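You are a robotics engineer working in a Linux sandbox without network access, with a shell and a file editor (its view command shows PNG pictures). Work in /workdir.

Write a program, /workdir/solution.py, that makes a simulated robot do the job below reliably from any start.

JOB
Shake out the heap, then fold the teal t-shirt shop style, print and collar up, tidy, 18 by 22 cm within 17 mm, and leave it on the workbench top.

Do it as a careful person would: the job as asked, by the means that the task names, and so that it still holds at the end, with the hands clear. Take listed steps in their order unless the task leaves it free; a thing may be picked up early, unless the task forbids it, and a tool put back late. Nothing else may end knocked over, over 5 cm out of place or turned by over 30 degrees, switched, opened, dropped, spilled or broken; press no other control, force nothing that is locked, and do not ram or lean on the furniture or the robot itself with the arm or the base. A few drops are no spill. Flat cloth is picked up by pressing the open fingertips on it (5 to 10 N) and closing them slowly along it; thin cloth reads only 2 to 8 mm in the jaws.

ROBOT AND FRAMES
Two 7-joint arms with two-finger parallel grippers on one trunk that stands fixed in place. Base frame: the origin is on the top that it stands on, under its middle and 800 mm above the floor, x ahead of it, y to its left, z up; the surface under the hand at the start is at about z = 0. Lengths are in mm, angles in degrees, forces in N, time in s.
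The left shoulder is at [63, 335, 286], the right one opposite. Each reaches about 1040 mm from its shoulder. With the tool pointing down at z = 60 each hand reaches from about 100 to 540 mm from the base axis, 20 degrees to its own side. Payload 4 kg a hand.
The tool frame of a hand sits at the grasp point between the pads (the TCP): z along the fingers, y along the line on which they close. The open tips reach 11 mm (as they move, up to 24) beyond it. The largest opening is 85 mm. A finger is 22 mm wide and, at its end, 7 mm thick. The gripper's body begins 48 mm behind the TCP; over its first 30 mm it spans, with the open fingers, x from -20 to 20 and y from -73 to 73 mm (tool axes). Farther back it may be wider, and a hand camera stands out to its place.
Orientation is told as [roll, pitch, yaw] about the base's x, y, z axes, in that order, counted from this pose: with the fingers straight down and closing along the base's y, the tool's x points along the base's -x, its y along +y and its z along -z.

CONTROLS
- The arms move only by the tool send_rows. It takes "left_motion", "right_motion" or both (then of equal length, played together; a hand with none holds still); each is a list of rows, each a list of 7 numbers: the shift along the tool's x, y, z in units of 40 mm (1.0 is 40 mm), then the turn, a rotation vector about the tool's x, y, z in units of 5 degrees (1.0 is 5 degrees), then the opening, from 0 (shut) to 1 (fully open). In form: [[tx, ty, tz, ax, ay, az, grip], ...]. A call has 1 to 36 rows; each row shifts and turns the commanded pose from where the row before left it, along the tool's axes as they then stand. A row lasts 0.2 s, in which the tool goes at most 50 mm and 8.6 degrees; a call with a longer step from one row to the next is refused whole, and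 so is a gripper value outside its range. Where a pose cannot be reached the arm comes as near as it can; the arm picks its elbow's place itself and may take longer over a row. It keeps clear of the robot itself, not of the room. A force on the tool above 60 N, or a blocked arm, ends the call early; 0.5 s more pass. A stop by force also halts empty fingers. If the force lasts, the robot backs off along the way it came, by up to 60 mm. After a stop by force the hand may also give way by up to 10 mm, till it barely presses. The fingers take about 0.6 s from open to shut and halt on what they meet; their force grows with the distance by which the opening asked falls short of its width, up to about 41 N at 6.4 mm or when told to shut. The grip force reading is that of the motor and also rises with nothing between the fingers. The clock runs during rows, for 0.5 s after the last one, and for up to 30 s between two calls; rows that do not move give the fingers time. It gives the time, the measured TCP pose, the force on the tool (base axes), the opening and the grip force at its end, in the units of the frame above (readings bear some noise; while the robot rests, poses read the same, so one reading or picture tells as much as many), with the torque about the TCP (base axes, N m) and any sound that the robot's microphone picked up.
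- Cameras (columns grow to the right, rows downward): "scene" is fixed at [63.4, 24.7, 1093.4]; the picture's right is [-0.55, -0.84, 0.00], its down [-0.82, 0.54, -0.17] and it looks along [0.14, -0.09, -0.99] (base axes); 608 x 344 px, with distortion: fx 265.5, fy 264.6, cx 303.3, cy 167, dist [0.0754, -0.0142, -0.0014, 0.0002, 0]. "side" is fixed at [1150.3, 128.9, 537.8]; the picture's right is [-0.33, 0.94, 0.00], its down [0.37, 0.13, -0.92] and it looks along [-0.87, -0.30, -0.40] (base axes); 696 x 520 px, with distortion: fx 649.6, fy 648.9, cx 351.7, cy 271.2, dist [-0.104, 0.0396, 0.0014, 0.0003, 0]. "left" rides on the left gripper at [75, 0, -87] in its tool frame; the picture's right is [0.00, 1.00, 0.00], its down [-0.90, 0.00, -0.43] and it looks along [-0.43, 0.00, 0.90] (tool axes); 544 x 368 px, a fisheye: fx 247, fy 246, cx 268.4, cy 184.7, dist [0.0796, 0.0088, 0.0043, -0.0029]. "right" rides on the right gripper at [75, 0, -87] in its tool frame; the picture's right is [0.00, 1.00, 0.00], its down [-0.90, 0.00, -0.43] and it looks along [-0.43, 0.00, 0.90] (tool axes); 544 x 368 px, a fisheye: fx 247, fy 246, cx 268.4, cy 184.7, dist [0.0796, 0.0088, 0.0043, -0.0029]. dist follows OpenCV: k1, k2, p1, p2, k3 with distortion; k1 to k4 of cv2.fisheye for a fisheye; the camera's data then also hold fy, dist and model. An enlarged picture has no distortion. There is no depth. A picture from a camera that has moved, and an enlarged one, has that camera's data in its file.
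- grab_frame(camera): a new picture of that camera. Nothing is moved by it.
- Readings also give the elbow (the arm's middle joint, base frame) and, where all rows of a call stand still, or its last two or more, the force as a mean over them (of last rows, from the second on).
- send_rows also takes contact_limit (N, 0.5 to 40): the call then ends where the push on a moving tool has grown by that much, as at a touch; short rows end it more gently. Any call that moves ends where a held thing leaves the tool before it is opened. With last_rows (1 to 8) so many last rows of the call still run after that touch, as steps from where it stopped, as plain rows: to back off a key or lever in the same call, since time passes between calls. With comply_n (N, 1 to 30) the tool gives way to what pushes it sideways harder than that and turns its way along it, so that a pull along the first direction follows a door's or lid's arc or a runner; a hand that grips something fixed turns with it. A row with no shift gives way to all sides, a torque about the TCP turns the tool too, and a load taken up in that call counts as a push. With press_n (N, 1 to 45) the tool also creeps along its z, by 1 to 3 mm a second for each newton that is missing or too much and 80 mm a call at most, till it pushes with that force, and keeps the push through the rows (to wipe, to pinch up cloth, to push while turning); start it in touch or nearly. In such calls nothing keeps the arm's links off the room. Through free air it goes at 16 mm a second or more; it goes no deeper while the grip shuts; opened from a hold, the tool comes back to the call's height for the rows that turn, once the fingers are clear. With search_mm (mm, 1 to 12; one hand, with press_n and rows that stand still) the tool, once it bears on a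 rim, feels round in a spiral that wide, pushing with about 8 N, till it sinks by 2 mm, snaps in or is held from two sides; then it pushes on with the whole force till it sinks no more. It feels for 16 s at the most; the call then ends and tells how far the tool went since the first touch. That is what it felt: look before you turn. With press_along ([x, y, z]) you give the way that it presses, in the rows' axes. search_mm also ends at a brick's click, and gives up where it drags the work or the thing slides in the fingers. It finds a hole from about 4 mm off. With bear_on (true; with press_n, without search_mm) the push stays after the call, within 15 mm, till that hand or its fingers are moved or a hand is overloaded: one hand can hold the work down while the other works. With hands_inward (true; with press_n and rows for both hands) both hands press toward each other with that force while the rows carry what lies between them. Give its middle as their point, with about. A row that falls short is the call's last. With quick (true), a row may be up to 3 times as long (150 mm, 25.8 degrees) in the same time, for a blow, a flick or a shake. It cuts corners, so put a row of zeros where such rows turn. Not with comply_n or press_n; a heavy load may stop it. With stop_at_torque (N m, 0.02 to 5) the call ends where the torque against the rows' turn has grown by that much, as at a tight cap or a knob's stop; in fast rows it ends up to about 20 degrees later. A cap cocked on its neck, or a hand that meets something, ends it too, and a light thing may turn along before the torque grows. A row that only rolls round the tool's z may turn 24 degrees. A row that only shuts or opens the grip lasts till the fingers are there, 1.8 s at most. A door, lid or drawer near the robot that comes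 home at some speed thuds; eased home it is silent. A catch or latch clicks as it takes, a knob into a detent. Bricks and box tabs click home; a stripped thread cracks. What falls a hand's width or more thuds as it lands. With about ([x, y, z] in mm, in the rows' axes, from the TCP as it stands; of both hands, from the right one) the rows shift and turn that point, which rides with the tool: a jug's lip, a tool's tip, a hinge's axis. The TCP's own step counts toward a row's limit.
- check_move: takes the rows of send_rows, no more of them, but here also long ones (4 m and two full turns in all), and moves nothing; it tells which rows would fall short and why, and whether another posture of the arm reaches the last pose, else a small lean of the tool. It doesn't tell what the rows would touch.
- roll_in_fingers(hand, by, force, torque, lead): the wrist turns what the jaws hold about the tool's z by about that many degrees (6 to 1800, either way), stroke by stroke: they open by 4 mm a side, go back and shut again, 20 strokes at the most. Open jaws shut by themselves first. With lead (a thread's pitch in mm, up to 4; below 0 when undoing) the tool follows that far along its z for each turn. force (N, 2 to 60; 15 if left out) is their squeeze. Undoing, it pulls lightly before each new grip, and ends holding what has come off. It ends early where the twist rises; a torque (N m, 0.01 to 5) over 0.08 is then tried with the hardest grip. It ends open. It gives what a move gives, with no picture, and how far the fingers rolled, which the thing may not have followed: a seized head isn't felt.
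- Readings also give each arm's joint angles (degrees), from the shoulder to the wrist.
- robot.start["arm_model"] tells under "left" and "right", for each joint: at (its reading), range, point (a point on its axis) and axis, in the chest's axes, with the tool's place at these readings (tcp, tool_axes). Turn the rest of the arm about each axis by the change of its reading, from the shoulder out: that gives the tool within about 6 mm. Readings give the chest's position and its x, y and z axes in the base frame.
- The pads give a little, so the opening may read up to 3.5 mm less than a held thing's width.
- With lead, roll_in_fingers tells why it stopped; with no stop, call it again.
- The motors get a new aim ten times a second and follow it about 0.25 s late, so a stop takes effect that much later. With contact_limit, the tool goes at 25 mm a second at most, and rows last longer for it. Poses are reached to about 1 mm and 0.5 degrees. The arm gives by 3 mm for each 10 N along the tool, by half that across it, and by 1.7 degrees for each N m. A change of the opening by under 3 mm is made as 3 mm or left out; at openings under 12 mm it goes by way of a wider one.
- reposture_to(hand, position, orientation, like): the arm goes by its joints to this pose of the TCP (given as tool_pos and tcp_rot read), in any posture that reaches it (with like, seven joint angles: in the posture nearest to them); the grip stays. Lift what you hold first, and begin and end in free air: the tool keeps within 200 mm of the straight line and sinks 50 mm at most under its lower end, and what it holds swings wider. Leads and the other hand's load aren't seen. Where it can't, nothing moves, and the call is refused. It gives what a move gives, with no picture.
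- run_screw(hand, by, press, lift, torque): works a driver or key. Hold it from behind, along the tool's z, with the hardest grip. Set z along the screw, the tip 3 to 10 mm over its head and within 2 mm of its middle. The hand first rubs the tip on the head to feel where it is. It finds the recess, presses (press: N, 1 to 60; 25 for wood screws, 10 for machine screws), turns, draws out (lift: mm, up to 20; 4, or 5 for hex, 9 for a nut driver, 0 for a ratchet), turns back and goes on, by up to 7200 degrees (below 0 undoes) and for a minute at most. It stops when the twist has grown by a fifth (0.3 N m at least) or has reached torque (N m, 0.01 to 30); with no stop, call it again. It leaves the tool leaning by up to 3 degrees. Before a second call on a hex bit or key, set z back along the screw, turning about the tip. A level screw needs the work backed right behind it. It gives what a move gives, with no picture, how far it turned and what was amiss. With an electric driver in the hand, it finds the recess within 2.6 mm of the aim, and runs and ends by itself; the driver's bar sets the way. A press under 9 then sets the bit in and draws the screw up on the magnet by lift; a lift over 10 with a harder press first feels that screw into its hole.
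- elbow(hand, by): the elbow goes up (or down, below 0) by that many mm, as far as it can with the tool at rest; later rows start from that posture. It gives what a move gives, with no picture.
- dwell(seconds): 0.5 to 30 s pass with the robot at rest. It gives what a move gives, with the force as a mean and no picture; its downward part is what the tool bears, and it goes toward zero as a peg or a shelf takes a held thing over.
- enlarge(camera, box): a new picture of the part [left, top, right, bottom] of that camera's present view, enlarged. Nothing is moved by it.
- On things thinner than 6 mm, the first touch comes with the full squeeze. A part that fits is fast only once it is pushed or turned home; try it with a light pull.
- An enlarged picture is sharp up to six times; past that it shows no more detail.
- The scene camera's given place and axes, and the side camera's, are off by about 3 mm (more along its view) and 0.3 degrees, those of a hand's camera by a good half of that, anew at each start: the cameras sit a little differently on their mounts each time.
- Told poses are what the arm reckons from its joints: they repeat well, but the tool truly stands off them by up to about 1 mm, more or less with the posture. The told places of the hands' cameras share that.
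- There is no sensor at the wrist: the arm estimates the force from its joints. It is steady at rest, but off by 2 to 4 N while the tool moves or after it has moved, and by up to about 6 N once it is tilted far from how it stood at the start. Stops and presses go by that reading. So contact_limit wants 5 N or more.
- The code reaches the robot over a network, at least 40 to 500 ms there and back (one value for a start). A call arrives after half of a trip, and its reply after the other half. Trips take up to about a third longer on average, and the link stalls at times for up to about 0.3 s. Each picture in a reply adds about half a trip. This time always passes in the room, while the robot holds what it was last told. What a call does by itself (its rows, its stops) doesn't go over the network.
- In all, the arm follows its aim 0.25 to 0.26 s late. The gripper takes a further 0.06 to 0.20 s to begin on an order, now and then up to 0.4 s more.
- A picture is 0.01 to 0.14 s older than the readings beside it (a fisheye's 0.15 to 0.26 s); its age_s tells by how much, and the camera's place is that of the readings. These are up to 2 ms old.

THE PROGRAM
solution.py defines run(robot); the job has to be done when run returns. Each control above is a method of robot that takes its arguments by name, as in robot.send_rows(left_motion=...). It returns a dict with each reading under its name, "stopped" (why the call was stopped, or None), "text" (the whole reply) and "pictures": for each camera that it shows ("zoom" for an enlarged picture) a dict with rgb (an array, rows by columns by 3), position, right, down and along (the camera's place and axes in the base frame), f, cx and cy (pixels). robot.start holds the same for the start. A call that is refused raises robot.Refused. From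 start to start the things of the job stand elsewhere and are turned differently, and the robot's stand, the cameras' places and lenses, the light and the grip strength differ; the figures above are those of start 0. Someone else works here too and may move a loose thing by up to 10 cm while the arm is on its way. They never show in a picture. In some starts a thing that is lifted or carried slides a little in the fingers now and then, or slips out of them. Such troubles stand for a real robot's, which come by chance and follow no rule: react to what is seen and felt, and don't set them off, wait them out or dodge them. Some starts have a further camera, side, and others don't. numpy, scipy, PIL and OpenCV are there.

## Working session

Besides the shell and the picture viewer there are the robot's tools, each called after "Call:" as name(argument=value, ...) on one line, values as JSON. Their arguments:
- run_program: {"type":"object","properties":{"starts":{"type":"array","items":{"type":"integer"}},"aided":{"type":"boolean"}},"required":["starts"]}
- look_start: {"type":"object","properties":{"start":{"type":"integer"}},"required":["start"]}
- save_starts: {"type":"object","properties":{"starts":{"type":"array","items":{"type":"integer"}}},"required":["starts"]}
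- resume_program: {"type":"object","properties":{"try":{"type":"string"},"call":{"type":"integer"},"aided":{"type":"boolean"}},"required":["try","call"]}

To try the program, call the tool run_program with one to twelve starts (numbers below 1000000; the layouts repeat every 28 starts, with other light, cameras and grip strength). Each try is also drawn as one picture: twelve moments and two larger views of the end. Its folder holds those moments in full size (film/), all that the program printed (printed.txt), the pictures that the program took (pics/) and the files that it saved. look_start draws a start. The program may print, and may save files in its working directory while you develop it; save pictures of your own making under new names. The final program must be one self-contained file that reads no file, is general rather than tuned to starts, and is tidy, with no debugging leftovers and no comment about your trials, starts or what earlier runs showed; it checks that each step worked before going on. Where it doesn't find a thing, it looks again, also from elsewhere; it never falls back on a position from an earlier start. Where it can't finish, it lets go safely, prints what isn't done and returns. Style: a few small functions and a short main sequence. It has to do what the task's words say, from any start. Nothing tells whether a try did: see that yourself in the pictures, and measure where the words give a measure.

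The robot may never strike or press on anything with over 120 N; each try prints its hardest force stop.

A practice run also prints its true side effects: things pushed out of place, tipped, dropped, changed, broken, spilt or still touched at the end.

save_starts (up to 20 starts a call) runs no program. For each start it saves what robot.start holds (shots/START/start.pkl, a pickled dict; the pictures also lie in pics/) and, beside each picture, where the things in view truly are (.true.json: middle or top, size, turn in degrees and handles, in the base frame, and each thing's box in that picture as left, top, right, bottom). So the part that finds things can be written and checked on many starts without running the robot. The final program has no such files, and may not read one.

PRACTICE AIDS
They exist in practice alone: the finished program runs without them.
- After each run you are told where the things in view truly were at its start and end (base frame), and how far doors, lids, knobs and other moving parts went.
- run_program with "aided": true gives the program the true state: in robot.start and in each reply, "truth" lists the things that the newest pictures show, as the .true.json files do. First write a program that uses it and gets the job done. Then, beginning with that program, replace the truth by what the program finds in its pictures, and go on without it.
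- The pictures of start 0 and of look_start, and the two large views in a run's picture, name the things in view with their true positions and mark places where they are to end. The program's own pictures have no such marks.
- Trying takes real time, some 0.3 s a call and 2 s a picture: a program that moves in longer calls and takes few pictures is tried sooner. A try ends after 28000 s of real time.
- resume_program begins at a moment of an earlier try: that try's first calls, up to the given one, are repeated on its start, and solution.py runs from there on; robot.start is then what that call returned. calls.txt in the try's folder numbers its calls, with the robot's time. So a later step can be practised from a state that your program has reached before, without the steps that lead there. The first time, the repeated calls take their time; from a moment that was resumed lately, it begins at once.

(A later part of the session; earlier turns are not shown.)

```bash
cd /workdir && cat dev/shirt.py dev/paths.py dev/plan.py
```

```text
# ---------------------------------------------------------------- the shirt

def both_sides(half):
    half = np.array(half, float)
    return np.vstack([half, half[::-1] * [-1, 1]])


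COLLAR, HEM, SIDE = 13.0, -418.0, 155.0
INSET, TIP_INSET = 26.0, 32.0    # how far inside an edge or a tip the cloth is held
OUTLINE = both_sides([(10, -3), (30, 0), (52, COLLAR), (62, 4), (143, -34), (200, -72), (249, -115),
                      (189, -187), (SIDE, -170), (SIDE, HEM)])
RIM = along(OUTLINE, 6)
BODY = RIM[np.where(RIM[:, 1] > -190, np.abs(RIM[:, 0]) < 120, True)]
HEM_END, SHOULDERS = RIM[RIM[:, 1] < -300], RIM[RIM[:, 1] > -60]
CUFF = RIM[(RIM[:, 0] > 150) & (RIM[:, 1] > -215)] - OUTLINE[6]
PRINT = np.mgrid[-56:57:4, -212:-95:4].reshape(2, -1).T
COVER = np.vstack([along(OUTLINE, 50), np.mgrid[-90:91:60, -360:-59:60].reshape(2, -1).T])


class Sight:
    """The shirt's silhouette on the bench. The scene camera counts only where no hand's camera sees."""

    def __init__(self, view, middle):
        self.grid = Grid(middle, 1020, 2)
        teal, seen, light = np.zeros((3, self.grid.count, self.grid.count), np.float32)
        for rgb, clear, close in view.layers(self.grid, 4):
            weight = clear * (1.0 if close else 0.01)
            teal, seen, light = teal + weight * bridge(is_teal(rgb), 5), seen + weight, light + weight * rgb[..., 0]
        self.take(largest_part(bridge(teal > 0.6 * seen, 4)))
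        if self.area:
            self.hidden = (seen[grow(self.mask, 4) & ~self.mask] == 0).mean()
            light /= seen + 1e-6
            self.printed = grow(self.mask, -2) & (light > 1.8 * np.median(light[self.mask]))

    def take(self, mask):
        self.mask, self.area = mask, mask.sum() * self.grid.cell ** 2
        self.depth = cv2.GaussianBlur(depth_in(mask), (0, 0), 1) * self.grid.cell
        if self.area:
            self.middle = self.grid.xy[mask].mean(0)
            self.rim = self.grid.xy[mask & ~grow(mask, -1)]
            self.hull = cv2.convexHull(self.rim.astype(np.float32))[:, 0].astype(float)

    def depth_at(self, xy):
        cells = self.grid.cells(xy).astype(np.float32).reshape(1, -1, 2)
        return cv2.remap(self.depth, cells, None, cv2.INTER_LINEAR, borderMode=cv2.BORDER_REPLICATE)[0]

    def shows_print(self):
        return self.printed.sum() * self.grid.cell ** 2 > 4000

    def print_offset(self, frame):
        """How far to the side the print lies in a frame."""
        return abs(np.percentile(within(frame, self.grid.xy[self.printed])[:, 0], [3, 97]).mean())

    def collar_slant(self, frame):
        """How much farther one peak of the folded shirt's collar reaches than the other."""
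        x, y = within(frame, self.rim).T
        return abs(y[x < -20].min() - y[x > 20].min())

    def face_up(self, frame):
        return self.grid.read(self.printed, place(frame, PRINT)).mean() > 0.035

    def fit(self, angles=range(0, 360, 4)):
        """The frame, at about one of some angles, in which most of the shirt's outline lies on the silhouette's edge."""
        fits = [least_squares(lambda f: self.depth_at(place(f, RIM)), frame, loss="arctan", f_scale=7,
                              jac=self.slopes, max_nfev=25) for frame in self.guesses(angles)]
        return min(fits, key=lambda fit: fit.cost).x

    def slopes(self, frame):
        steps = np.diag([1, 1, 0.3])
        return np.stack([(self.depth_at(place(frame + d, RIM)) - self.depth_at(place(frame - d, RIM)))
                         / (2 * d.sum()) for d in steps], -1)

    def guesses(self, angles):
        coarse = cv2.GaussianBlur(self.mask.astype(np.float32), (0, 0), 4)[::3, ::3]
        edges = 0.004 * coarse - cv2.Laplacian(coarse, -1)
        centre, found = np.array([0, HEM / 2]), []
        for angle in angles:
            turned = place(np.array([0.0, 0.0, angle]), np.vstack([OUTLINE, (0, 0)]) - centre)
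            stencil = np.zeros((101, 101), np.float32)
            cv2.fillPoly(stencil, [np.rint(turned[:-1] / (3 * self.grid.cell) + 50).astype(np.int32)], 1)
            _, score, _, cell = cv2.minMaxLoc(cv2.filter2D(edges, -1, stencil, borderType=cv2.BORDER_CONSTANT))
            found.append((score, *(self.grid.place(3 * np.array(cell)) + turned[-1]), angle))
        return np.array(sorted(found, reverse=True))[:8, 1:]

    def matches(self, frame, points):
        """The share of some outline points that lie on the silhouette's edge."""
        return (np.abs(self.depth_at(place(frame, points))) < 11).mean()

    def edge(self, frame, mark):
        """The place to pinch the rim near a mark (a point and the way outward there)."""
        point, outward = place(frame, mark[:1])[0], place(frame * (0, 0, 1), mark[1:])[0]
        offsets = self.rim - point
        score = offsets @ outward - (offsets @ across(outward)) ** 2 / 40 - 3 * over(norm(offsets) - 60)
        return self.rim[np.argmax(score)] - INSET * outward

    def bounds(self, frame, y=0, reach=np.inf):
        """The silhouette's lowest and highest x and y in a frame; if so wanted, of its part near some y."""
        rim = within(frame, self.rim)
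        offsets = np.abs(rim[:, 1] - y)
        rim = rim[offsets <= offsets.min() + reach]
        return np.array([rim.min(0), rim.max(0)])

    def squared(self, frame):
        """The frame, near a given one, along the sides of the silhouette's rectangle."""
        down, right = np.gradient(cv2.GaussianBlur(self.depth, (0, 0), 3))
        normals = (right + 1j * down)[np.abs(self.depth) < 3]
        angle = frame[2] + wrap(np.angle((normals ** 4).sum(), deg=True) / 4 - frame[2], 90)
        low, high = self.bounds(np.array([0, 0, angle]))
        return np.append(place(np.array([0, 0, angle]), [((low[0] + high[0]) / 2, high[1] - COLLAR)])[0], angle)

    def tip(self, point):
        """A place to pinch the tip of cloth at a point of the rim, and the way that the tip points."""
        near = self.grid.xy[self.mask & (norm(self.grid.xy - point) < 45)]
        outward = unit(point - near.mean(0))
        return point - TIP_INSET * outward, outward

    def tips(self):
        """Corners of the silhouette, each with how blunt it is."""
        cover = cv2.GaussianBlur(self.mask.astype(np.float32), (0, 0), 20 / self.grid.cell)
        corners, found = self.hull, []
        while len(corners):
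            blunt = self.grid.read(cover, corners)
            found.append((corners[np.argmin(blunt)], blunt.min()))
            corners = corners[norm(corners - found[-1][0]) > 50]
        return found

    def cuff_likeness(self, point):
        """How well a sleeve's outline fits the rim at a tip, less how well a hem corner's two straight edges do."""
        def shares(outline):
            return (np.abs(self.grid.read(self.depth, place(frames, outline))) < 7).mean(-1)

        frames = np.mgrid[-8:9:4, -8:9:4, :360:3].reshape(3, -1).T + np.append(point, 0)
        edges = shares([(x, 0) for x in range(30, 191, 10)])
        second_edge = edges[np.abs(wrap(frames[:, 2] - frames[np.argmax(edges), 2])) > 20].max()
        return max(shares(CUFF).max(), shares(CUFF * (-1, 1)).max()) - second_edge

    def corners(self, frame, near, reach):
        """How to pinch the silhouette's corners near a point of a frame and near its mirror image, if both are there."""
        found = []
        for point in place(frame, near * np.array([(1, 1), (-1, 1)])):
            corner, blunt = min(self.tips(), key=lambda tip: norm(tip[0] - point) + 300 * tip[1])
            if norm(corner - point) > reach or blunt > 0.42:
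                return None
            found.append(self.tip(corner))
        return found

    def ends(self):
        """The two points of the silhouette that lie farthest apart."""
        distance = norm(self.hull[:, None] - self.hull)
        return self.hull[list(np.unravel_index(np.argmax(distance), distance.shape))]


# ---------------------------------------------------------------- paths, in the cloth's frame

WIDTH, LENGTH, TOLERANCE = 180.0, 220.0, 17.0
OFF_CENTRE = 23.0    # how far from the middle the print may end
CREASE = 85.0    # where the sides are folded; the last fold widens the shirt a little
STRIP, HANG = 480.0, 540.0    # the shirt's length when it hangs from a tip, and the hand's height then
SIDE_BENDS, TOP_BEND = (17.0, 3.0), 18.0    # cloth that a fold's bend takes up
SLACK = 15.0    # how far a pinch moves before the cloth follows it
MIRROR = np.array([-1, 1])

# Marks: places on the outline, each with the way outward there.
SLEEVE = np.array([(245, -112), (1, 0)])
HEM_CORNER = np.array([(SIDE, HEM), (0.71, -0.71)])
HEM_SIDE = np.array([(SIDE, HEM + 20), (1, 0)])
SHOULDER = np.array([(80, -4), (0.42, 0.91)])
FOLDED_SHOULDER = np.array([(80, 30 - LENGTH), (0.42, -0.91)])


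def grips_at(*marks):
    return np.array([point - TIP_INSET * outward for point, outward in marks])


def laying(grips, shape):
    """Both hands' paths from where the cloth hangs from two grips to where it lies drawn out."""
    onward = across(unit(grips[0] - grips[1]))
    onward *= np.sign((grips[0] - shape.mean(0)) @ onward)
    length = grips[0] @ onward - (shape @ onward).min()
    behind = np.array([length + 30, length - 20, 0.72 * length, 0.48 * length, 0.24 * length, 0])
    return at(grips[:, None] - behind[:, None] * onward, np.maximum(behind, 10))


def skirting(frames, paths):
    """Two paths placed in a frame, with the hands drawn together where one of them passes the mast."""
    paths = [place(frames, path) for path in paths]
    span = unit((paths[0] - paths[1])[..., :2])
    for path, inward in zip(paths, (-span, span)):
        clear, past = ((path[..., :2] * way).sum(-1) for way in (inward, across(inward)))
        path[..., :2] += inward * ((clear > 0) * over(np.sqrt(over(125 ** 2 - past ** 2)) - clear))[..., None]
    return paths


def turning(start, end, aside=0, twist=0):
    """Both hands' paths between two pairs of places, as if they held a bar, and the bar's turn up to the end.

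    On a detour the bar swerves aside and twists.
    """
    share = np.linspace(0, 1, 6)[1:, None]
    bulge = np.sin(np.pi * share)
    first, last = (pair[0][..., None, :] - pair[1][..., None, :] for pair in (start, end))
    turns = wrap(heading(last) - heading(first)) * share[:, 0] + twist * bulge[:, 0]
    span = (1 - share) * norm(first[..., :2])[..., None] + share * norm(last[..., :2])[..., None]
    half = at(span * toward(heading(first) + turns), 0) / 2
    begin, finish = ((pair[0] + pair[1])[..., None, :] / 2 for pair in (start, end))
    middle = begin + share * (finish - begin) + at(aside * bulge * across(unit((finish - begin)[..., :2])), 0)
    return (middle + half)[..., :-1, :], (middle - half)[..., :-1, :], turns


def arc(start, end, landing, pull=0):
    """A fold's path from a pinch to its landing. A pull first draws the whole shirt outward, away from the landing."""
    outward, angles = unit(np.subtract(start, end)), np.linspace(0.5, np.pi, 7)
    pulled, end = start + (pull and pull + SLACK) * outward, end + pull * outward
    share = (1 - np.cos(angles)) / 2
    heights = 0.42 * norm(end - pulled) * np.sin(angles) + landing * share
    return np.vstack([at(start, 0), at(pulled, 14), at(pulled + share[:, None] * (end - pulled), heights)])


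def side_fold(grips, creases, pull=0):
    """The paths that fold a side over, held at its sleeve and near its hem. The creases are the fold's x there."""
    return [arc((x, y), (2 * crease - x + np.sign(crease) * bend, y), landing, pull)
            for (x, y), crease, bend, landing in zip(grips, creases, SIDE_BENDS, (16, 12))]


def plain_side_fold(side, pull=0):
    return side_fold(np.array([(188, -112), (SIDE - INSET, HEM + 25)]) * (side, 1), [side * CREASE] * 2, pull)


def dragging(side, by, crease=CREASE):
    """The paths that draw the shirt along the bench by the side that has been folded."""
    return [at(np.linspace((side * (crease - INSET), y), (side * (crease - INSET + SLACK + by), y), 9), [0] + [12] * 8)
            for y in (-80, HEM + 40)]


def top_fold(grips, crease=COLLAR - LENGTH):
    """The paths that turn the collar's end over a crease, and draw it taut as it lands."""
    onward = np.sign(crease - grips[0][1])
    paths = np.array([arc((x, y), (x, 2 * crease - y + onward * TOP_BEND), 22) for x, y in grips])
    paths[:, -1, 1] += onward * SLACK
    return paths


PLAIN_TOP_FOLD = top_fold([(66, -27), (-66, -27)])
HEM_GRIPS = grips_at(HEM_CORNER, HEM_CORNER * MIRROR)
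SPREAD_HEM = np.array([(132, -260), (-132, -260)])    # where these lie once the shirt has been laid down by its cuffs

# The room that the shirt takes: laid down by two far corners; flat, less the edges that may bunch up;
# at its edges and where its shoulders sweep as they land; and with its sides folded.
SPREAD = np.vstack([along(both_sides([(235, 0), (190, -260), (90, -310)]), 50),
                    np.mgrid[-150:151:75, -225:-74:75].reshape(2, -1).T])
FLAT = np.clip(COVER, (-210, HEM), 210) * np.where(COVER[:, 1:] < -190, (0.6, 1), 1)
SWEPT = np.vstack([both_sides([(30, 45), (90, 40), (150, 25), (190, -10)]), along(OUTLINE[8:12], 12)])
BAND = along(both_sides([(CREASE, COLLAR), (CREASE, HEM - 30)]), 60)


# ---------------------------------------------------------------- choosing places

LIMIT = 380    # the highest cost of a step that is still tried
FOLDS_LIMIT, NO_ROOM = 1400, 2200    # the highest cost of all folds together, and of a place for them
PULLS = (1, 0), (1, 90), (-1, 90)
DRAG = 250    # the cost of the extra step that draws the half folded shirt aside
DETOURS = list(itertools.product((0, -70, 70), (0, -60, 60)))
POST = np.array([-35.0, 0.0])    # the mast, seen from above, where it passes the wrists
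LEANS = np.mgrid[-30:61:15, 0:29:14].reshape(2, -1).T    # outward, and with the wrist to the arm's own side
SIDE_LEANS = np.linspace(-35, 35, len(LEANS))[:, None]    # of a pinch, in which both fingertips touch the bench


def other(hand):
    return HANDS[1 - HANDS.index(hand)]


def keep_off(distance, least):
    return 20 * over(least - 15 - distance) + 7 * over(least - distance) + 0.5 * over(least + 50 - distance)


def lean_cost(lean, height):
    return lean * np.where(height < 100, 0.6, 0.2) + 5 * over(lean - 32 - height / 4) + 15 * over(lean - 42 - height / 4)


def clash(a, b):
    """The cost of two arms' nearness. Each is given by its camera and its joints."""
    (camera_a, arm_a), (camera_b, arm_b) = ((links[..., :2, :], links[..., 1:, :]) for links in (a, b))
    return keep_off(np.minimum.reduce([apart(arm_a, arm_b), apart(camera_a, arm_b) + 48, apart(camera_b, arm_a) + 48,
                                       apart(camera_a, camera_b) + 55]), 125)


class Planner:
    """Costs, roughly in mm of shortfall, of places for the hands and the cloth.

    Rough costs see the arms from above; they pick the few places for which the arms' links are worked out.
    """

    def __init__(self, arms, bench):
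        self.arms, self.bench, self.sites = arms, bench, None
< truncated lines 297-333 >
...     return ((p - start) * across(end - start)).sum(-1) * ((q - start) * across(end - start)).sum(-1) < 0

        distance = np.minimum(gap(left, b, right), gap(right, a, left))
        return 7 * over(140 - np.where(parted(a, left, b, right) & parted(b, right, a, left), -distance, distance))

    def posture(self, hand, p, yawed=True):
        """An arm's camera and joints at poses, and the cost of these. Their yaws may be left open."""
        tips, leans, foot = p[..., :3], p[..., 4:6], self.foot[other(hand)]
        links, strain = arm_links(self.arms.shoulder[hand], tips, leans)
        cost = (4 * strain + 15 * over(strain - 20) + lean_cost(norm(leans), tips[..., 2]) + self.tight(hand, tips)
                + keep_off(apart(links, MAST), 105) + keep_off(apart(links, foot), 125)
                + 4 * over(-90 - self.bench.read("aloft", links[..., 1, :])))
        low, high = self.arms.yaw_range(hand, links, leans)
        links = np.concatenate([links[..., :1, :] - at(yawed * 80 * toward(p[..., None, 3]), 0), links], -2)
        if yawed:
            twist, knuckles = np.maximum(low - p[..., 3], p[..., 3] - high), 65 * toward(p[..., 3] + 90)
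            free = np.minimum(*(self.bench.read("free", tips[..., :2] + side * knuckles) for side in (1, -1)))
            cost += 0.15 * over(twist + 60) + np.where(tips[..., 2] == 0, 8, 2) * over(twist)
            cost += np.where(tips[..., 2] < 40, 4 * over(25 - free) + 0.5 * over(50 - free), 0)
            cost += sum(3 * over(90 - apart(links[..., :2, :], post)) for post in (MAST, *self.foot.values()))
        return links, cost

    def square_yaw(self, hand, path, beside):
        """The yaw that closes along a path: with the camera away from the other hand, if the last joint allows."""
        yaw, away = (heading(p[..., i, :] - path[..., 1, :])[..., None] for p, i in ((path, -1), (beside, 1)))
        yaw, middles = away + wrap(yaw + 90 - away, 180), self.arms.bearing(hand, path) + 180
        yaw += 180 * (np.abs(wrap(yaw - middles)).max(-1, keepdims=True) > 145)
        return middles[..., :1] + wrap(yaw - middles[..., :1])

    def leaning(self, paths, square=False):
        """The costs along a path for each hand, and the poses in which the hands keep clear of each other.

        A square pinch at a path's start closes along the path, so the hand can only lean to the side there.
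        """
        options, each = [], np.arange(paths[0].size // 3)
        for hand, path, beside in zip(HANDS, paths, paths[::-1]):
            shoulder = self.arms.shoulder[hand]
            outward = unit((path - shoulder)[..., None, :2])
            leans = LEANS[:, :1] * outward - np.sign(shoulder[1]) * LEANS[:, 1:] * across(outward)
            yaw = self.square_yaw(hand, path, beside) if square else np.zeros(1)
            if square:
                leans[..., 0, :, :] = SIDE_LEANS * toward(yaw)
            poses = pose(path[..., None, :], yaw[..., None], leans).reshape(len(each), -1, 7)
            options.append((poses, *self.posture(hand, poses, square)))
        poses, links, costs = zip(*options)
        picks = [cost.argmin(1) for cost in costs]
        for i in (0, 1, 0):
            fixed = each, picks[1 - i]
            total = costs[i] + costs[1 - i][fixed][:, None] + clash(links[i], links[1 - i][fixed][:, None])
            picks[i] = total.argmin(1)
        return total.min(1).reshape(paths[0].shape[:-1]), [p[each, pick] for p, pick in zip(poses, picks)]

    def paths(self, left, right, rough=False, square=False):
        """The cost of one path for each hand: its worst point, and a little of the rest."""
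        if rough:
            cost = 0.5 * (self.effort("left", left) + self.effort("right", right)) + 0.1 * self.crowding(left, right)
        else:
            cost = self.leaning((left, right), square)[0]
        return cost.max(-1) + 0.3 * cost.mean(-1)

    def folding(self, frames, paths, rough=False):
        """The costs of a fold's two paths in a frame: with the left hand on the first, and on the second."""
        paths = [place(frames, path[[0, 1, 3, 5, 6, -1]]) for path in paths]
        costs = np.array([self.paths(*order, rough, square=True) for order in (paths, paths[::-1])])
        return costs + 4 * over(costs - LIMIT) + 3 * over(40 - self.bench.read("free", sum(paths)[..., 1, :] / 2))

    def finishing(self, frames, side, pull, rough=False):
        """The cost of what is left once the shirt has been pulled to one side and that side has been folded."""
        frames = at(place(frames, [(side * pull, 0)])[..., 0, :], frames[..., 2])
        return (0.3 * pull + self.cramped(place(frames, BAND), 30)
                + sum(self.folding(frames, fold, rough).min(0) for fold in (plain_side_fold(-side), PLAIN_TOP_FOLD)))

    def dragged(self, frames, side, by):
        """The cost of what is left once one side has been folded, if the shirt is then drawn to that side."""
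        return DRAG + self.folding(frames, dragging(side, by)).min(0) + self.finishing(frames, side, by)

    def cramped(self, points, margin=15):
        """The cost of cloth that lies at some points: worst against the robot or a thing, milder over the bench's rim."""
        posts = np.min([norm(points - post[:2]) for post in (MAST[0], *self.arms.shoulder.values())], 0)
        short = over(margin - self.bench.read("room", points))
        return (2 * short.max(-1) + 5 * short.mean(-1) + 10 * over(72 - posts.min(-1)) + 40 * over(58 - posts.min(-1))
                + 10 * over(-self.bench.read("free", points).min(-1)))

    def places(self, shape, cost, margin=15, count=300):
        """Good frames for cloth of some shape, several at each angle, with their costs."""
        spots = self.bench.spots(0, 4)
        spots, found = spots[norm(spots - (250, 0)) < 800], []
        for angle in np.arange(-180, 180, 7.5):
            cramped = self.cramped(place(at(spots, angle), shape), margin)
            free = np.argsort(cramped)[:(cramped < 2 * cramped.min() + 700).sum()]
            frames = at(spots[free], angle)
            rough = cramped[free] + cost(frames, True)
            found += [(rough[i] + 15 * rank, *frames[i]) for rank, i in enumerate(np.argsort(rough)[:20])]
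        frames = np.array(sorted(found))[:count, 1:]
        return frames, self.cramped(place(frames, shape), margin) + cost(frames, False)

    def site(self, frames, rough=False):
        """The cost of all that is done to the flat shirt in a frame. Its edge may lean on the mast's foot."""
        swept = place(frames, SWEPT)
        touching = (8 * over(72 - norm(swept))).max(-1) + (25 * over(-self.bench.read("free", swept)) * (norm(swept) > 100)).max(-1)
        costs = [self.folding(frames, plain_side_fold(side, pull), rough).min(0) + self.finishing(frames, side, pull, rough)
                 for side, pull in PULLS[:1 if rough else None]]
        if not rough and np.min(costs) > 2 * DRAG:
            costs += [self.folding(frames, plain_side_fold(side)).min(0) + self.dragged(frames, side, 65) for side in (1, -1)]
        return touching + np.min(costs, 0)

    def fold_places(self):
        """The frames in which the flat shirt can best be folded, with their costs."""
        if self.sites is None:
            frames, costs = self.places(FLAT, self.site, count=220)
            frames = frames[np.argsort(costs)]
            shifted = place(frames[:12], [(-16, 0), (-8, 0), (8, 0), (16, 0)])
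            self.sites = np.vstack([frames[:70], *at(shifted, frames[:12, 2:])])
        sites, costs = self.sites, self.cramped(place(self.sites, FLAT)) + self.site(self.sites)
        if costs.min() > NO_ROOM:
            self.sites = None
        return sites[np.argsort(costs)], np.sort(costs)

    def leads(self, held, ends, detours=DETOURS):
        """The best ways to carry the cloth from two places to two ends: each hand's path, the turn, and what it costs."""
        options, costs = [], []
        for aside, twist in detours:
            left, right, turns = turning(at(held, 200), ends, aside, twist)
            brushing = 3 * over(30 - self.bench.read("free", np.linspace(left, right, 5))).max((0, -1))
            options.append((left, right, turns, brushing + 0.2 * abs(aside) + 0.3 * abs(twist) + 0.15 * np.abs(turns[..., -1])))
            costs.append(options[-1][-1] + self.paths(left, right, rough=True))
        best = np.argmin(costs, 0)
        return [np.array(part)[(best, *np.indices(best.shape))] for part in zip(*options)]

    def lay(self, frames, paths, held=None, rough=False):
        """The cost of taking cloth that is held at two places to two paths in a frame, and along them."""
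        ways, carrying = skirting(frames, [path[[0, 2, 4, 5]] for path in paths]), 0
        if held is not None:
            *leads, _, carrying = self.leads(held, [way[..., 0, :] for way in ways], DETOURS[:1 if rough else None])
            ways = [np.concatenate(parts, -2) for parts in zip(leads, ways)]
        return self.paths(*ways, rough) + carrying + 0.05 * self.crowding(*ways).max(-1)

    def hem_lay(self, held, step, frames, folding):
        """The best of some frames in which to lay the shirt by its hem, with what the lay and the folds there cost."""
        costs = self.lay(frames, laying(HEM_GRIPS[::step], COVER), held)
        best = np.argmin(costs + 6 * over(costs - LIMIT) + folding)
        return frames[best], costs[best], folding[best]

    def sleeve_hand(self):
        """The hand that had best hold the shirt's own left side."""
        sites = self.fold_places()
        left, right = (sum(self.hem_lay(None, step, *sites)[1:]) for step in (-1, 1))
        note(f"sleeve hand {left:.0f} {right:.0f} best place {sites[0][0].round()} {sites[1][0]:.0f}")
        return "left" if left < right else "right"

    def strip(self, hand, start, head_hand):
        """Where one hand hangs and shakes the shirt, and the frame in which it then draws it out."""
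        def cost(frames, rough):
            ends = {h: place(frames, [(0, 0 if h == head_hand else 30 - STRIP, 0)]) for h in HANDS}
            drawing = self.effort(hand, place(frames, [(0, -STRIP, 300), (0, -STRIP / 2, 160), (0, 0, 0)])).max(-1)
            return (self.paths(*ends.values(), rough) + drawing + 0.1 * self.crowding(*ends.values())[..., 0]
                    + 0.05 * norm(ends[other(head_hand)][..., 0, :2] - start))

        frames, costs = self.places([(0, y) for y in np.linspace(-STRIP, -60, 6)], cost, 110)
        frame = frames[np.argmin(costs)]
        tail, behind = place(frame, [(0, -STRIP), (0, -STRIP - 80)])
        spots = self.bench.spots(0)
        ways = np.concatenate([np.linspace(end, spots, 7, axis=1)[:, 1:] for end in (start, tail)], 1)
        costs = (self.effort(hand, at(spots, HANG)) + self.effort(hand, at(ways, 300)).max(-1)
                 + self.cramped(ways, 100) + 0.1 * norm(spots - start) + 0.3 * norm(spots - behind))
        return spots[np.argmin(costs)], frame

    def grip(self, hand, way, outward, turns=0, beside=None, square=False):
        """A way of poses with its yaws, and its first lean, chosen for a pinch. The other hand's way may lie beside it."""
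        swivel, lean = (grid.ravel() for grid in np.meshgrid(np.arange(-90, 91, 10), np.arange(-35, 36, 3.5)))
        middle = self.arms.bearing(hand, way[0]) + 180
        yaw = middle + wrap(heading(outward) + np.array([[90], [-90]]) + swivel - middle)
        ways = pose(way[:, :3], yaw[..., None] + turns, way[:, 4:6])
        ways[..., 0, 4:6] = lean[:, None] * toward(yaw)
        links, costs = self.posture(hand, ways)
        if beside is not None:
            costs += clash(links, self.posture(other(hand), beside)[0])
        costs -= costs.min((0, 1))
        cost = costs[..., 0] + costs[..., 1:].max(-1, initial=0) + 0.8 * np.abs(swivel) + square * 8 * over(np.abs(swivel) - 15)
        note(f"grip {hand} cost {cost.min():.0f} swivel {swivel[np.argmin(cost) % len(swivel)]} lean {lean[np.argmin(cost) % len(lean)]}")
        return ways[np.unravel_index(np.argmin(cost), cost.shape)]

    def ways(self, paths, outwards, turns=0, square=False):
        """The poses of both hands along paths that begin with a pinch."""
        ways = self.leaning(paths, square)[1]
        for i in (0, 1, 0):
            ways[i] = self.grip(HANDS[i], ways[i], outwards[i], turns, ways[1 - i], square)
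        return dict(zip(HANDS, ways))

    def viewpoints(self, target, turn):
        """Poses from which the hands' cameras see a place, for the hands that can get there."""
        offsets = np.vstack([r * toward(np.arange(turn, turn + 360, 20)) for r in (100, 170, 240, 310, 380)])
        tips = np.vstack([at(target + offsets, z) for z in (330, 380, 430)])
        leans = unit(target - tips[:, :2]) * np.degrees(np.arctan(norm(target - tips[:, :2]) / tips[:, 2]))[:, None]
        plain = 0.5 * (430 - tips[:, 2]) + 2 * over(norm(leans) - 22) + 0.3 * over(-self.bench.read("room", tips) - 60)
        costs = {}
        for hand in HANDS:
            shoulder = self.arms.shoulder[hand]
            links, strain = arm_links(shoulder, tips, leans)
            wrists = links[:, 1]
            clear = np.minimum(gap(POST, shoulder, wrists), gap(POST, wrists, tips))
            costs[hand] = (plain + 10 * strain + 5 * over(185 - clear) + 0.02 * norm((tips - shoulder)[:, :2])
                           + 5 * over(230 - gap(self.arms.shoulder[other(hand)], wrists, tips))
                           + 4 * over(-80 - self.bench.read("aloft", wrists)))
        both = (costs["left"][:, None] + costs["right"] + 4 * self.crowding(tips[:, None], tips)
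                + 3 * over(280 - norm(tips[:, None, :2] - tips[:, :2])))
        picks = dict(zip(HANDS, np.unravel_index(np.argmin(both), both.shape)))
        if both.min() > 260:
            hand = min(HANDS, key=lambda h: costs[h].min())
            picks = {hand: np.argmin(costs[hand])}
        poses = {}
        for hand, i in picks.items():
            middle = self.arms.bearing(hand, tips[i]) + 180
            twist = wrap(heading(leans[i]) + 180 - middle)
            poses[hand] = pose(tips[i], middle + (twist if abs(twist) < 150 else wrap(twist, 180)), leans[i], OPEN)
        return poses

    def parking(self, hand, busy):
        """A resting pose clear of the places that the other hand goes to."""
        shoulder = self.arms.shoulder[hand]
        spots = at(shoulder[:2] + 330 * toward(np.sign(shoulder[1]) * np.arange(-50, 101, 10)), 330)[:, None]
        clear = np.minimum(gap(spots, self.arms.shoulder[other(hand)], busy), gap(busy, shoulder, spots)).min(-1)
        costs = (3 * over(280 - clear) + 0.4 * over(-self.bench.read("room", spots[:, 0]))
                 + 10 * over(-self.bench.read("aloft", spots[:, 0])) + 0.05 * norm(spots[:, 0] - self.arms.now(hand)[:3]))
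        spot = spots[np.argmin(costs), 0]
        return self.arms.reach(hand, spot, self.arms.bearing(hand, spot) + 180)
```

```bash
cd /workdir && cat dev/motion.py dev/vision.py
```

```text
"""Shakes out a t-shirt, lays it flat on its print, and folds it shop style.

Lengths are in mm and angles in degrees, in the robot's base frame. A "frame" (x, y, angle)
places the shirt's own coordinates on the bench: origin at the back of the neck, y toward the collar.
"""
import contextlib
import itertools

import cv2
import numpy as np
from scipy.optimize import least_squares
from scipy.spatial.transform import Rotation

HANDS = ("left", "right")
UPPER_ARM, FOREARM, WRIST_TO_TIP = 421.0, 314.0, 333.5
TIP = 24.0                # shut fingertips beyond the TCP
OPEN, PINCH = 85.0, 44.0    # the largest opening, and the one that a pinch begins with
DOWN = np.diag([-1.0, 1.0, -1.0])
UP = np.array([0.0, 0.0, 1.0])
MAST = np.array([(0.0, 0, 0), (0, 0, 90), (-141, 0, 1000)])    # the camera's mast


class Trouble(Exception):
    """A step did not work; the shirt is put down and looked at again."""


class Unfinished(Exception):
    """The job cannot be finished."""


# ---------------------------------------------------------------- geometry

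def norm(v):
    return np.linalg.norm(v, axis=-1)


def unit(v):
    return np.asarray(v, float) / np.maximum(norm(v), 1e-9)[..., None]


def heading(v):
    return np.degrees(np.arctan2(v[..., 1], v[..., 0]))


def toward(angle):
    return np.stack([np.cos(np.radians(angle)), np.sin(np.radians(angle))], -1)


def across(v):
    return np.stack([-v[..., 1], v[..., 0]], -1)


def between(a, b):
    return np.degrees(np.arccos(np.clip((unit(a) * unit(b)).sum(-1), -1, 1)))


def wrap(angle, period=360):
    return (angle + period / 2) % period - period / 2


def over(value):
    return np.maximum(value, 0)


def at(xy, z):
    xy = np.asarray(xy, float)[..., :2]
    return np.concatenate([xy, np.broadcast_to(z, xy.shape[:-1])[..., None]], -1)


def gap(point, a, b):
    """Distance, seen from above, of a point from the stretch between a and b."""
    way, offset = b[..., :2] - a[..., :2], point[..., :2] - a[..., :2]
    share = np.clip((offset * way).sum(-1) / ((way * way).sum(-1) + 1e-9), 0, 1)
    return norm(offset - share[..., None] * way)


def apart(a, b):
    """The least distance between two chains of straight links, each given by its joints."""
    def dot(p, q):
        return np.einsum("i...,i...", p, q)

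    a, b = (np.moveaxis(np.array(chain, np.float32, ndmin=max(a.ndim, b.ndim)), (-2, -1), (0, 1)).copy() for chain in (a, b))
    least = np.inf
    for (p, u), (q, v) in itertools.product(zip(a, np.diff(a, axis=0)), zip(b, np.diff(b, axis=0))):
        w, s = p - q, 0.5
        uu, vv, uv, uw, vw = dot(u, u) + 1e-3, dot(v, v) + 1e-3, dot(u, v), dot(u, w), dot(v, w)
        for _ in range(3):
            t = np.clip((vw + s * uv) / vv, 0, 1)
            s = np.clip((t * uv - uw) / uu, 0, 1)
        nearest = w + s * u - t * v
        least = np.minimum(least, dot(nearest, nearest))
    return np.sqrt(least)


def place(frame, points):
    """Points given in a frame (or in many frames), in the base frame; a height is kept."""
    points = np.asarray(points, float)
    x_axis = toward(frame[..., None, 2])
    xy = frame[..., None, :2] + points[:, :1] * x_axis + points[:, 1:2] * across(x_axis)
    return at(xy, points[:, 2]) if points.shape[1] == 3 else xy


def within(frame, points):
    """Base-frame points in a frame's own coordinates."""
    return (np.asarray(points)[..., :2] - frame[:2]) @ toward(frame[2] + np.array([0, 90])).T


def along(polygon, spacing):
    """Evenly spaced points on a closed polygon."""
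    return np.vstack([np.linspace(a, b, int(np.ceil(norm(b - a) / spacing)), endpoint=False)
                      for a, b in zip(polygon, np.roll(polygon, -1, 0))])


# ---------------------------------------------------------------- arms

def pose(tip, yaw, lean=(0, 0), opening=0):
    """Fingertip place, yaw, the way the fingers lean (degrees, as a level vector), opening."""
    p = np.zeros((*np.broadcast_shapes(np.shape(tip)[:-1], np.shape(yaw), np.shape(lean)[:-1]), 7))
    p[..., :3], p[..., 3], p[..., 4:6], p[..., 6] = tip, yaw, lean, opening
    return p


def axes_of(p):
    lean = Rotation.from_rotvec([p[5], -p[4], 0], degrees=True)
    return (lean * Rotation.from_euler("z", p[3], degrees=True)).as_matrix() @ DOWN


def finger_axis(lean):
    angle = np.radians(norm(lean))
    return at(unit(lean) * np.sin(angle)[..., None], -np.cos(angle))


def arm_links(shoulder, tip, lean):
    """An elbow-up arm's joints (palm, wrist, elbow, shoulder) and its strain, 0 where the pose is comfortable."""
    axis = finger_axis(lean)
    wrist = tip - WRIST_TO_TIP * axis
    span, ahead = norm(wrist - shoulder), unit(wrist - shoulder)
    forward = np.clip((UPPER_ARM ** 2 + span ** 2 - FOREARM ** 2) / (2 * span), -UPPER_ARM, UPPER_ARM)
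    upward = np.sqrt(UPPER_ARM ** 2 - forward ** 2)
    elbow = shoulder + ahead * forward[..., None] + unit(UP - ahead[..., 2:] * ahead) * upward[..., None]
    outward = unit((tip - shoulder)[..., :2])
    elbow_out, wrist_out = (((joint - shoulder)[..., :2] * outward).sum(-1) for joint in (elbow, wrist))
    links = np.stack(np.broadcast_arrays(tip - 100 * axis, wrist, elbow, shoulder), -2)
    return links, (over(span - 712) + over(275 - span) + over(200 - wrist_out) + over(35 - elbow_out)
                   + 5 * over(between(wrist - elbow, axis) - 109) + over(105 - apart(links, MAST)))


class Arms:
    def __init__(self, robot):
        self.robot = robot
        self.reading = dict(robot.start)
        model = robot.start["arm_model"]
        self.shoulder = {h: at(model[h]["point"][0], 0) + robot.start["chest position"] for h in HANDS}
        self.base_sign = {h: np.sign(model[h]["axis"][0][2]) for h in HANDS}
        self.wrist_sign = {h: np.sign(np.dot(model[h]["axis"][6], model[h]["tool_axes"][2])) for h in HANDS}
        self.opening = {h: min(self.width(h), OPEN) for h in HANDS}

    def width(self, hand):
        return self.reading[hand + "_gripper_width"]

    def holds(self, hand):
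        return self.opening[hand] < 10 and self.width(hand) > 1.2

    def tool(self, hand):
        turn = Rotation.from_euler("xyz", self.reading[hand + "_tcp_rot"], degrees=True)
        return np.array(self.reading[hand + "_tool_pos"], float), turn.as_matrix() @ DOWN

    def wrist(self, hand):
        tcp, axes = self.tool(hand)
        return tcp - (WRIST_TO_TIP - TIP) * axes[:, 2]

    def bearing(self, hand, xy):
        return heading(np.asarray(xy)[..., :2] - self.shoulder[hand][:2])

    def yaw_range(self, hand, links, lean):
        """The lowest and highest yaw that keep the last joint clear of its ends, however the elbow stands."""
        forearm, axis = links[..., 1, :] - links[..., 2, :], finger_axis(lean)
        bend = forearm - axis * (forearm * axis).sum(-1, keepdims=True)
        middle = self.bearing(hand, links[..., 0, :]) + 180
        skew = wrap(heading(bend + axis * bend[..., 2:] / (1 - axis[..., 2:])) - middle, 180)
        return middle + over(skew) - 150, middle - over(-skew) + 150

    def now(self, hand):
        tcp, axes = self.tool(hand)
        lean = unit(axes[:2, 2]) * between(axes[:, 2], -UP)
        upright = Rotation.from_rotvec([-lean[1], lean[0], 0], degrees=True).as_matrix() @ axes
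        by_joint = self.bearing(hand, tcp) + 180 - self.wrist_sign[hand] * self.reading[hand + "_joint angles"][6]
        yaw = by_joint + wrap(heading(-upright[:, 0]) - by_joint)
        return pose(tcp + TIP * axes[:, 2], yaw, lean, self.opening[hand])

    def bodies(self):
        """The robot and its mast as spheres (x, y, z, radius)."""
        links = [((0, 0, 0), (0, 0, 45), 52), ((35, 0, 90), (-75, 0, 90), 34), (*MAST[1:], 24)]
        for hand in HANDS:
            shoulder, elbow, wrist = self.shoulder[hand], self.reading[hand + "_elbow"], self.wrist(hand)
            links += [(at(shoulder, 0), shoulder, 56), (shoulder, elbow, 66), (elbow, wrist, 66),
                      (wrist, self.tool(hand)[0], 72)]
        return np.array([[*p, radius] for a, b, radius in links for p in np.linspace(a, b, 24)])

    def reach(self, hand, tip, yaw=None, lean=(0, 0), opening=None):
        """The pose at a tip, leaning as near to the wish as the arm's reach allows."""
        tip, extra = np.asarray(tip, float), np.arange(-45, 71, 2.5)
        leans = np.asarray(lean) + extra[:, None] * toward(self.bearing(hand, tip))
        links, strain = arm_links(self.shoulder[hand], tip, leans)
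        best = np.argmin(10 * strain + np.abs(extra) + 100 * over(norm(leans) - 38 - tip[2] / 4))
        yaw = np.clip(self.now(hand)[3] if yaw is None else yaw, *self.yaw_range(hand, links[best], leans[best]))
        return pose(tip, yaw, leans[best], self.opening[hand] if opening is None else opening)

    def send(self, rows, **options):
        self.reading.update(self.robot.send_rows(**{h + "_motion": r for h, r in rows.items()}, **options))
        return self.reading["stopped"]

    def rows(self, hand, poses):
        tcp, axes = self.tool(hand)
        rows = []
        for p in poses:
            new_axes = axes_of(p)
            new_tcp = p[:3] - TIP * new_axes[:, 2]
            turn = Rotation.from_matrix(axes.T @ new_axes).as_rotvec(degrees=True)
            rows.append([*(axes.T @ (new_tcp - tcp) / 40), *(turn / 5), p[6] / OPEN])
            tcp, axes = new_tcp, new_axes
        return np.array(rows).tolist()

    def follow(self, ways, step=44.0, **options):
        """Takes each hand through its list of poses, all hands in time with each other."""
        ways = {h: np.array([self.now(h), *way]) for h, way in ways.items()}
        legs = np.diff(list(ways.values()), axis=1)
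        counts = np.maximum(norm(legs[..., :3]) / step, norm(legs[..., 3:6]) / 7).max(0).astype(int) + 1
        paths = {h: np.vstack([np.linspace(way[i], way[i + 1], count + 1)[1:] for i, count in enumerate(counts)])
                 for h, way in ways.items()}
        bearings = [self.bearing(h, path[:, :3] - WRIST_TO_TIP * finger_axis(path[:, 4:6])) for h, path in paths.items()]
        sweeps = np.append(0, np.abs(wrap(np.diff(bearings))).max(0, initial=0))
        shares = np.cumsum(np.maximum(sweeps / 40, 1 / 35))    # the elbows lag in a sweep, so long ones are split
        calls = np.ceil(shares / shares[-1] * np.ceil(shares[-1]) - 1e-6)
        for call in np.unique(calls):
            if sweeps[calls == call].sum() > 12:
                self.raise_elbows()
            parts = {h: path[calls == call] for h, path in paths.items()}
            self.opening.update({h: part[-1][6] for h, part in parts.items()})
            stopped = self.send({h: self.rows(h, part) for h, part in parts.items()}, **options)
            if stopped and "contact_limit" in options:
                return True
            if stopped or any(norm(self.now(h)[:3] - part[-1][:3]) > 30 for h, part in parts.items()):
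                raise Trouble((stopped or "a hand fell short of its aim").split(";")[0])
        return False

    def raise_elbows(self):
        for hand in HANDS:
            sideways = across(toward(self.bearing(hand, self.wrist(hand))))
            if abs((self.reading[hand + "_elbow"] - self.shoulder[hand])[:2] @ sideways) > 70:
                self.reading.update(self.robot.elbow(hand=hand, by=200))

    def swing(self, hand, p):
        """Takes an empty hand to a pose by its joints, elbow up. Tells whether it got there."""
        shoulder, axes = self.shoulder[hand], axes_of(p)
        _, wrist, elbow, _ = arm_links(shoulder, p[:3], p[4:6])[0]
        bearing = self.bearing(hand, wrist)
        like = [self.base_sign[hand] * bearing, between(elbow - shoulder, UP), 0,
                between(elbow - shoulder, wrist - elbow), 0, between(wrist - elbow, axes[:, 2]),
                self.wrist_sign[hand] * wrap(bearing + 180 - p[3])]
        try:
            self.reading.update(self.robot.reposture_to(
                hand=hand, position=(p[:3] - TIP * axes[:, 2]).tolist(), like=np.array(like).tolist(),
                orientation=Rotation.from_matrix(axes @ DOWN).as_euler("xyz", degrees=True).tolist()))
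        except self.robot.Refused:
            return False
        return norm(self.now(hand)[:3] - p[:3]) < 30

    def circle(self, hand, goal):
        """Takes an empty hand to a pose on a way round its own base."""
        shoulder, ends = self.shoulder[hand][:2], np.array([self.now(hand), goal])
        way = np.linspace(*ends, 5)
        way[:, :2] = shoulder + (np.linspace(*norm(ends[:, :2] - shoulder), 5)[:, None]
                                 * toward(np.linspace(*self.bearing(hand, ends), 5)))
        for p in way[1:]:
            self.follow({hand: [self.reach(hand, p[:3], p[3], p[4:6])]})


# ---------------------------------------------------------------- pictures

def project(picture, points):
    """Pixels of base-frame points in a picture; -1 for points that it cannot show."""
    local = (points - picture["position"]) @ np.array([picture["right"], picture["down"], picture["along"]]).T
    depth = np.maximum(local[..., 2], 1e-6)
    x, y = local[..., 0] / depth, local[..., 1] / depth
    r2 = x * x + y * y
    k = picture.get("dist")
    if picture.get("model") == "fisheye":
        angle = np.arctan(np.sqrt(r2))
        scale = angle * np.polyval([*k[3::-1], 1], angle ** 2) / np.sqrt(r2 + 1e-12)
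        x, y = x * scale, y * scale
    elif k is not None:
        scale = np.polyval([k[4], k[1], k[0], 1], r2)
        x, y = (x * scale + 2 * k[2] * x * y + k[3] * (r2 + 2 * x * x),
                y * scale + k[2] * (r2 + 2 * y * y) + 2 * k[3] * x * y)
    pixels = np.stack([picture["cx"] + picture["f"] * x, picture["cy"] + picture.get("fy", picture["f"]) * y], -1)
    return np.where((r2 < 3.0)[..., None], pixels, -1)


class Grid:
    """A square of the bench plane as an image: columns along x, rows along y."""

    def __init__(self, middle, size, cell):
        self.origin, self.cell, self.count = np.asarray(middle[:2], float) - size / 2, cell, int(size / cell)
        self.xy = self.place(np.stack(np.meshgrid(np.arange(self.count), np.arange(self.count)), -1))

    def place(self, cells):
        return self.origin + cells * self.cell

    def cells(self, xy):
        return (np.asarray(xy)[..., :2] - self.origin) / self.cell

    def read(self, image, xy):
        cells = np.clip(np.rint(self.cells(xy)).astype(int), 0, self.count - 1)
        return image[cells[..., 1], cells[..., 0]]

    def warp(self, picture, image, height=0.0):
        pixels = project(picture, at(self.xy, height)).astype(np.float32)
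        return cv2.remap(image, pixels, None, cv2.INTER_LINEAR)


def grow(mask, cells):
    """Dilates a mask, or erodes it where cells is below zero."""
    disc = cv2.getStructuringElement(cv2.MORPH_ELLIPSE, (2 * abs(cells) + 1,) * 2)
    return (cv2.dilate if cells > 0 else cv2.erode)(mask.astype(np.uint8), disc) > 0


def bridge(mask, cells):
    """Closes a mask's narrow gaps, or takes its narrow parts away where cells is below zero."""
    return grow(grow(mask, cells), -cells)


def largest_part(mask):
    """The largest connected part of a mask, with its holes filled."""
    contours = cv2.findContours(mask.astype(np.uint8), cv2.RETR_EXTERNAL, cv2.CHAIN_APPROX_NONE)[0]
    part = np.zeros(mask.shape, np.uint8)
    if contours:
        cv2.drawContours(part, [max(contours, key=cv2.contourArea)], -1, 1, -1)
    return part > 0


def rooted(mask, seeds, share=0.3):
    """The connected parts of a mask that hold some seeds, at least a share of what the best part holds."""
    labels = cv2.connectedComponents(mask.astype(np.uint8), connectivity=4)[1]
    roots = np.bincount(labels[seeds & mask], minlength=labels.max() + 1)
    return (roots > share * roots.max())[labels]


def convex(mask):
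    hull = np.zeros(mask.shape, np.uint8)
    if mask.any():
        cv2.fillConvexPoly(hull, cv2.convexHull(cv2.findNonZero(mask.astype(np.uint8))), 1)
    return hull > 0


def depth_in(mask):
    """Distance in cells from a mask's edge: above zero inside it, below zero outside."""
    inside, outside = (cv2.distanceTransform(m.astype(np.uint8), cv2.DIST_L2, 5) for m in (mask, ~mask))
    return np.where(mask, inside - 0.5, 0.5 - outside)


def is_teal(rgb):
    red, green, blue = np.moveaxis(rgb.astype(np.float32), -1, 0)
    return (green - red > 0.12 * (green + red) + 4) & (np.abs(green - blue) < 0.14 * (green + blue) + 2)


def clear_pixels(picture, bodies):
    """Where a picture shows the room, not the robot (given as spheres) or the lens's rim."""
    rows, columns = picture["rgb"].shape[:2]
    clear = np.zeros((rows, columns), np.uint8)
    clear[2:-2, 2:-2] = 1
    depths = (bodies[:, :3] - picture["position"]) @ picture["along"]
    for (column, row), depth, radius in zip(project(picture, bodies[:, :3]), depths, bodies[:, 3]):
        if depth > 130 and (column, row) != (-1, -1):
            cv2.circle(clear, (int(column), int(row)), int(picture["f"] * radius / depth), 0, -1)
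    if picture.get("model") == "fisheye":
        row, column = np.mgrid[:rows, :columns]
        right, down = (column - picture["cx"]) / picture["f"], (row - picture["cy"]) / picture["f"]
        fingers = (down > 0.1) & ((np.abs(right) > 0.28) | (down > 0.52))
        clear[fingers | (np.hypot(right, down) > 1.15)] = 0
    return clear


class View:
    """Some pictures of the same moment, and the robot's body as it stood then."""

    def __init__(self, pictures, bodies):
        self.pictures = [(p, clear_pixels(p, bodies)) for p in pictures]

    def layers(self, grid, height=0.0):
        """Each picture on a grid: its colours, where they count, and whether a hand's camera took it."""
        for picture, clear in self.pictures:
            yield (grid.warp(picture, picture["rgb"], height), grid.warp(picture, clear, height) > 0,
                   picture.get("model") == "fisheye")


class Bench:
    """The map of the bench. Every picture votes on each cell that it shows.

    It tells how far a place is from the top's rim (inland), from any thing (free) and from both (room),
    and how far inside the space over the top and the open floor beside it (aloft).
    """

    def __init__(self):
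        self.grid = Grid((200, 0), 2400, 6)
        self.bare, self.plain = np.zeros((2, self.grid.count, self.grid.count))
        self.maps = dict.fromkeys(("inland", "free", "room", "aloft"), self.bare - 100)

    def read(self, name, xy):
        return self.grid.read(self.maps[name], xy)

    def spots(self, room, every=3):
        spots = self.grid.xy[::every, ::every].reshape(-1, 2)
        return spots[self.read("room", spots) > room]

    def find_cloth(self, view):
        """The middle of the largest teal patch, or None."""
        teal = np.any([is_teal(rgb) for rgb, _, _ in view.layers(self.grid, 20)], 0)
        patch = largest_part(bridge(teal, -2))
        return self.grid.xy[patch].mean(0) if patch.sum() * self.grid.cell ** 2 > 8000 else None

    def add(self, view, cloth_middle):
        for rgb, seen, close in view.layers(self.grid):
            cloth = largest_part(is_teal(rgb) & (norm(self.grid.xy - cloth_middle) < 330))
            colour = np.log(cv2.GaussianBlur(rgb.astype(np.float32), (0, 0), 0.8) + 8)
            light, tint = colour.mean(-1), colour - colour.mean(-1, keepdims=True)
            slope = np.hypot(*(cv2.Sobel(light, -1, *d) for d in ((1, 0), (0, 1)))) / 8
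            seen, cloth = grow(seen, -2), grow(cloth, 3)
            smooth = seen & (slope < 0.025) & ~cloth
            known = self.maps["room"] > 40
            seeds = smooth & (known if known.any() else grow(cloth, 10))
            if seeds.sum() < 150:
                continue
            alike = (norm(tint - np.median(tint[seeds], 0)) < 0.08) & (np.abs(light - np.median(light[seeds])) < 0.42)
            bare = grow(rooted(bridge(smooth & alike, -2), seeds, 0.01 if known.any() else 0.3), 1)
            votes = np.select([bare, ~seen, cloth, grow(cloth, 5)], [1, 0, 0.2, -0.1], -0.45)
            self.bare = np.clip(self.bare + votes * (1 if close else 0.3), -2, 2)
            self.plain += seen * np.where(slope < 0.04, 1, -1.5)
            self.measure()

    def measure(self):
        top = bridge(self.bare > 0, 3)
        hull = convex(largest_part(top))
        air = grow(grow(cv2.blur(np.float32(self.plain > 0), (13, 13)) > 0.7, -14), 19) & ~grow(hull, -3)
        space = largest_part(rooted(hull | bridge(air, -6), hull))
        masks = {"inland": hull, "free": space & (top | air), "room": top & hull, "aloft": space}
        self.maps = {name: depth_in(mask) * self.grid.cell for name, mask in masks.items()}
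```

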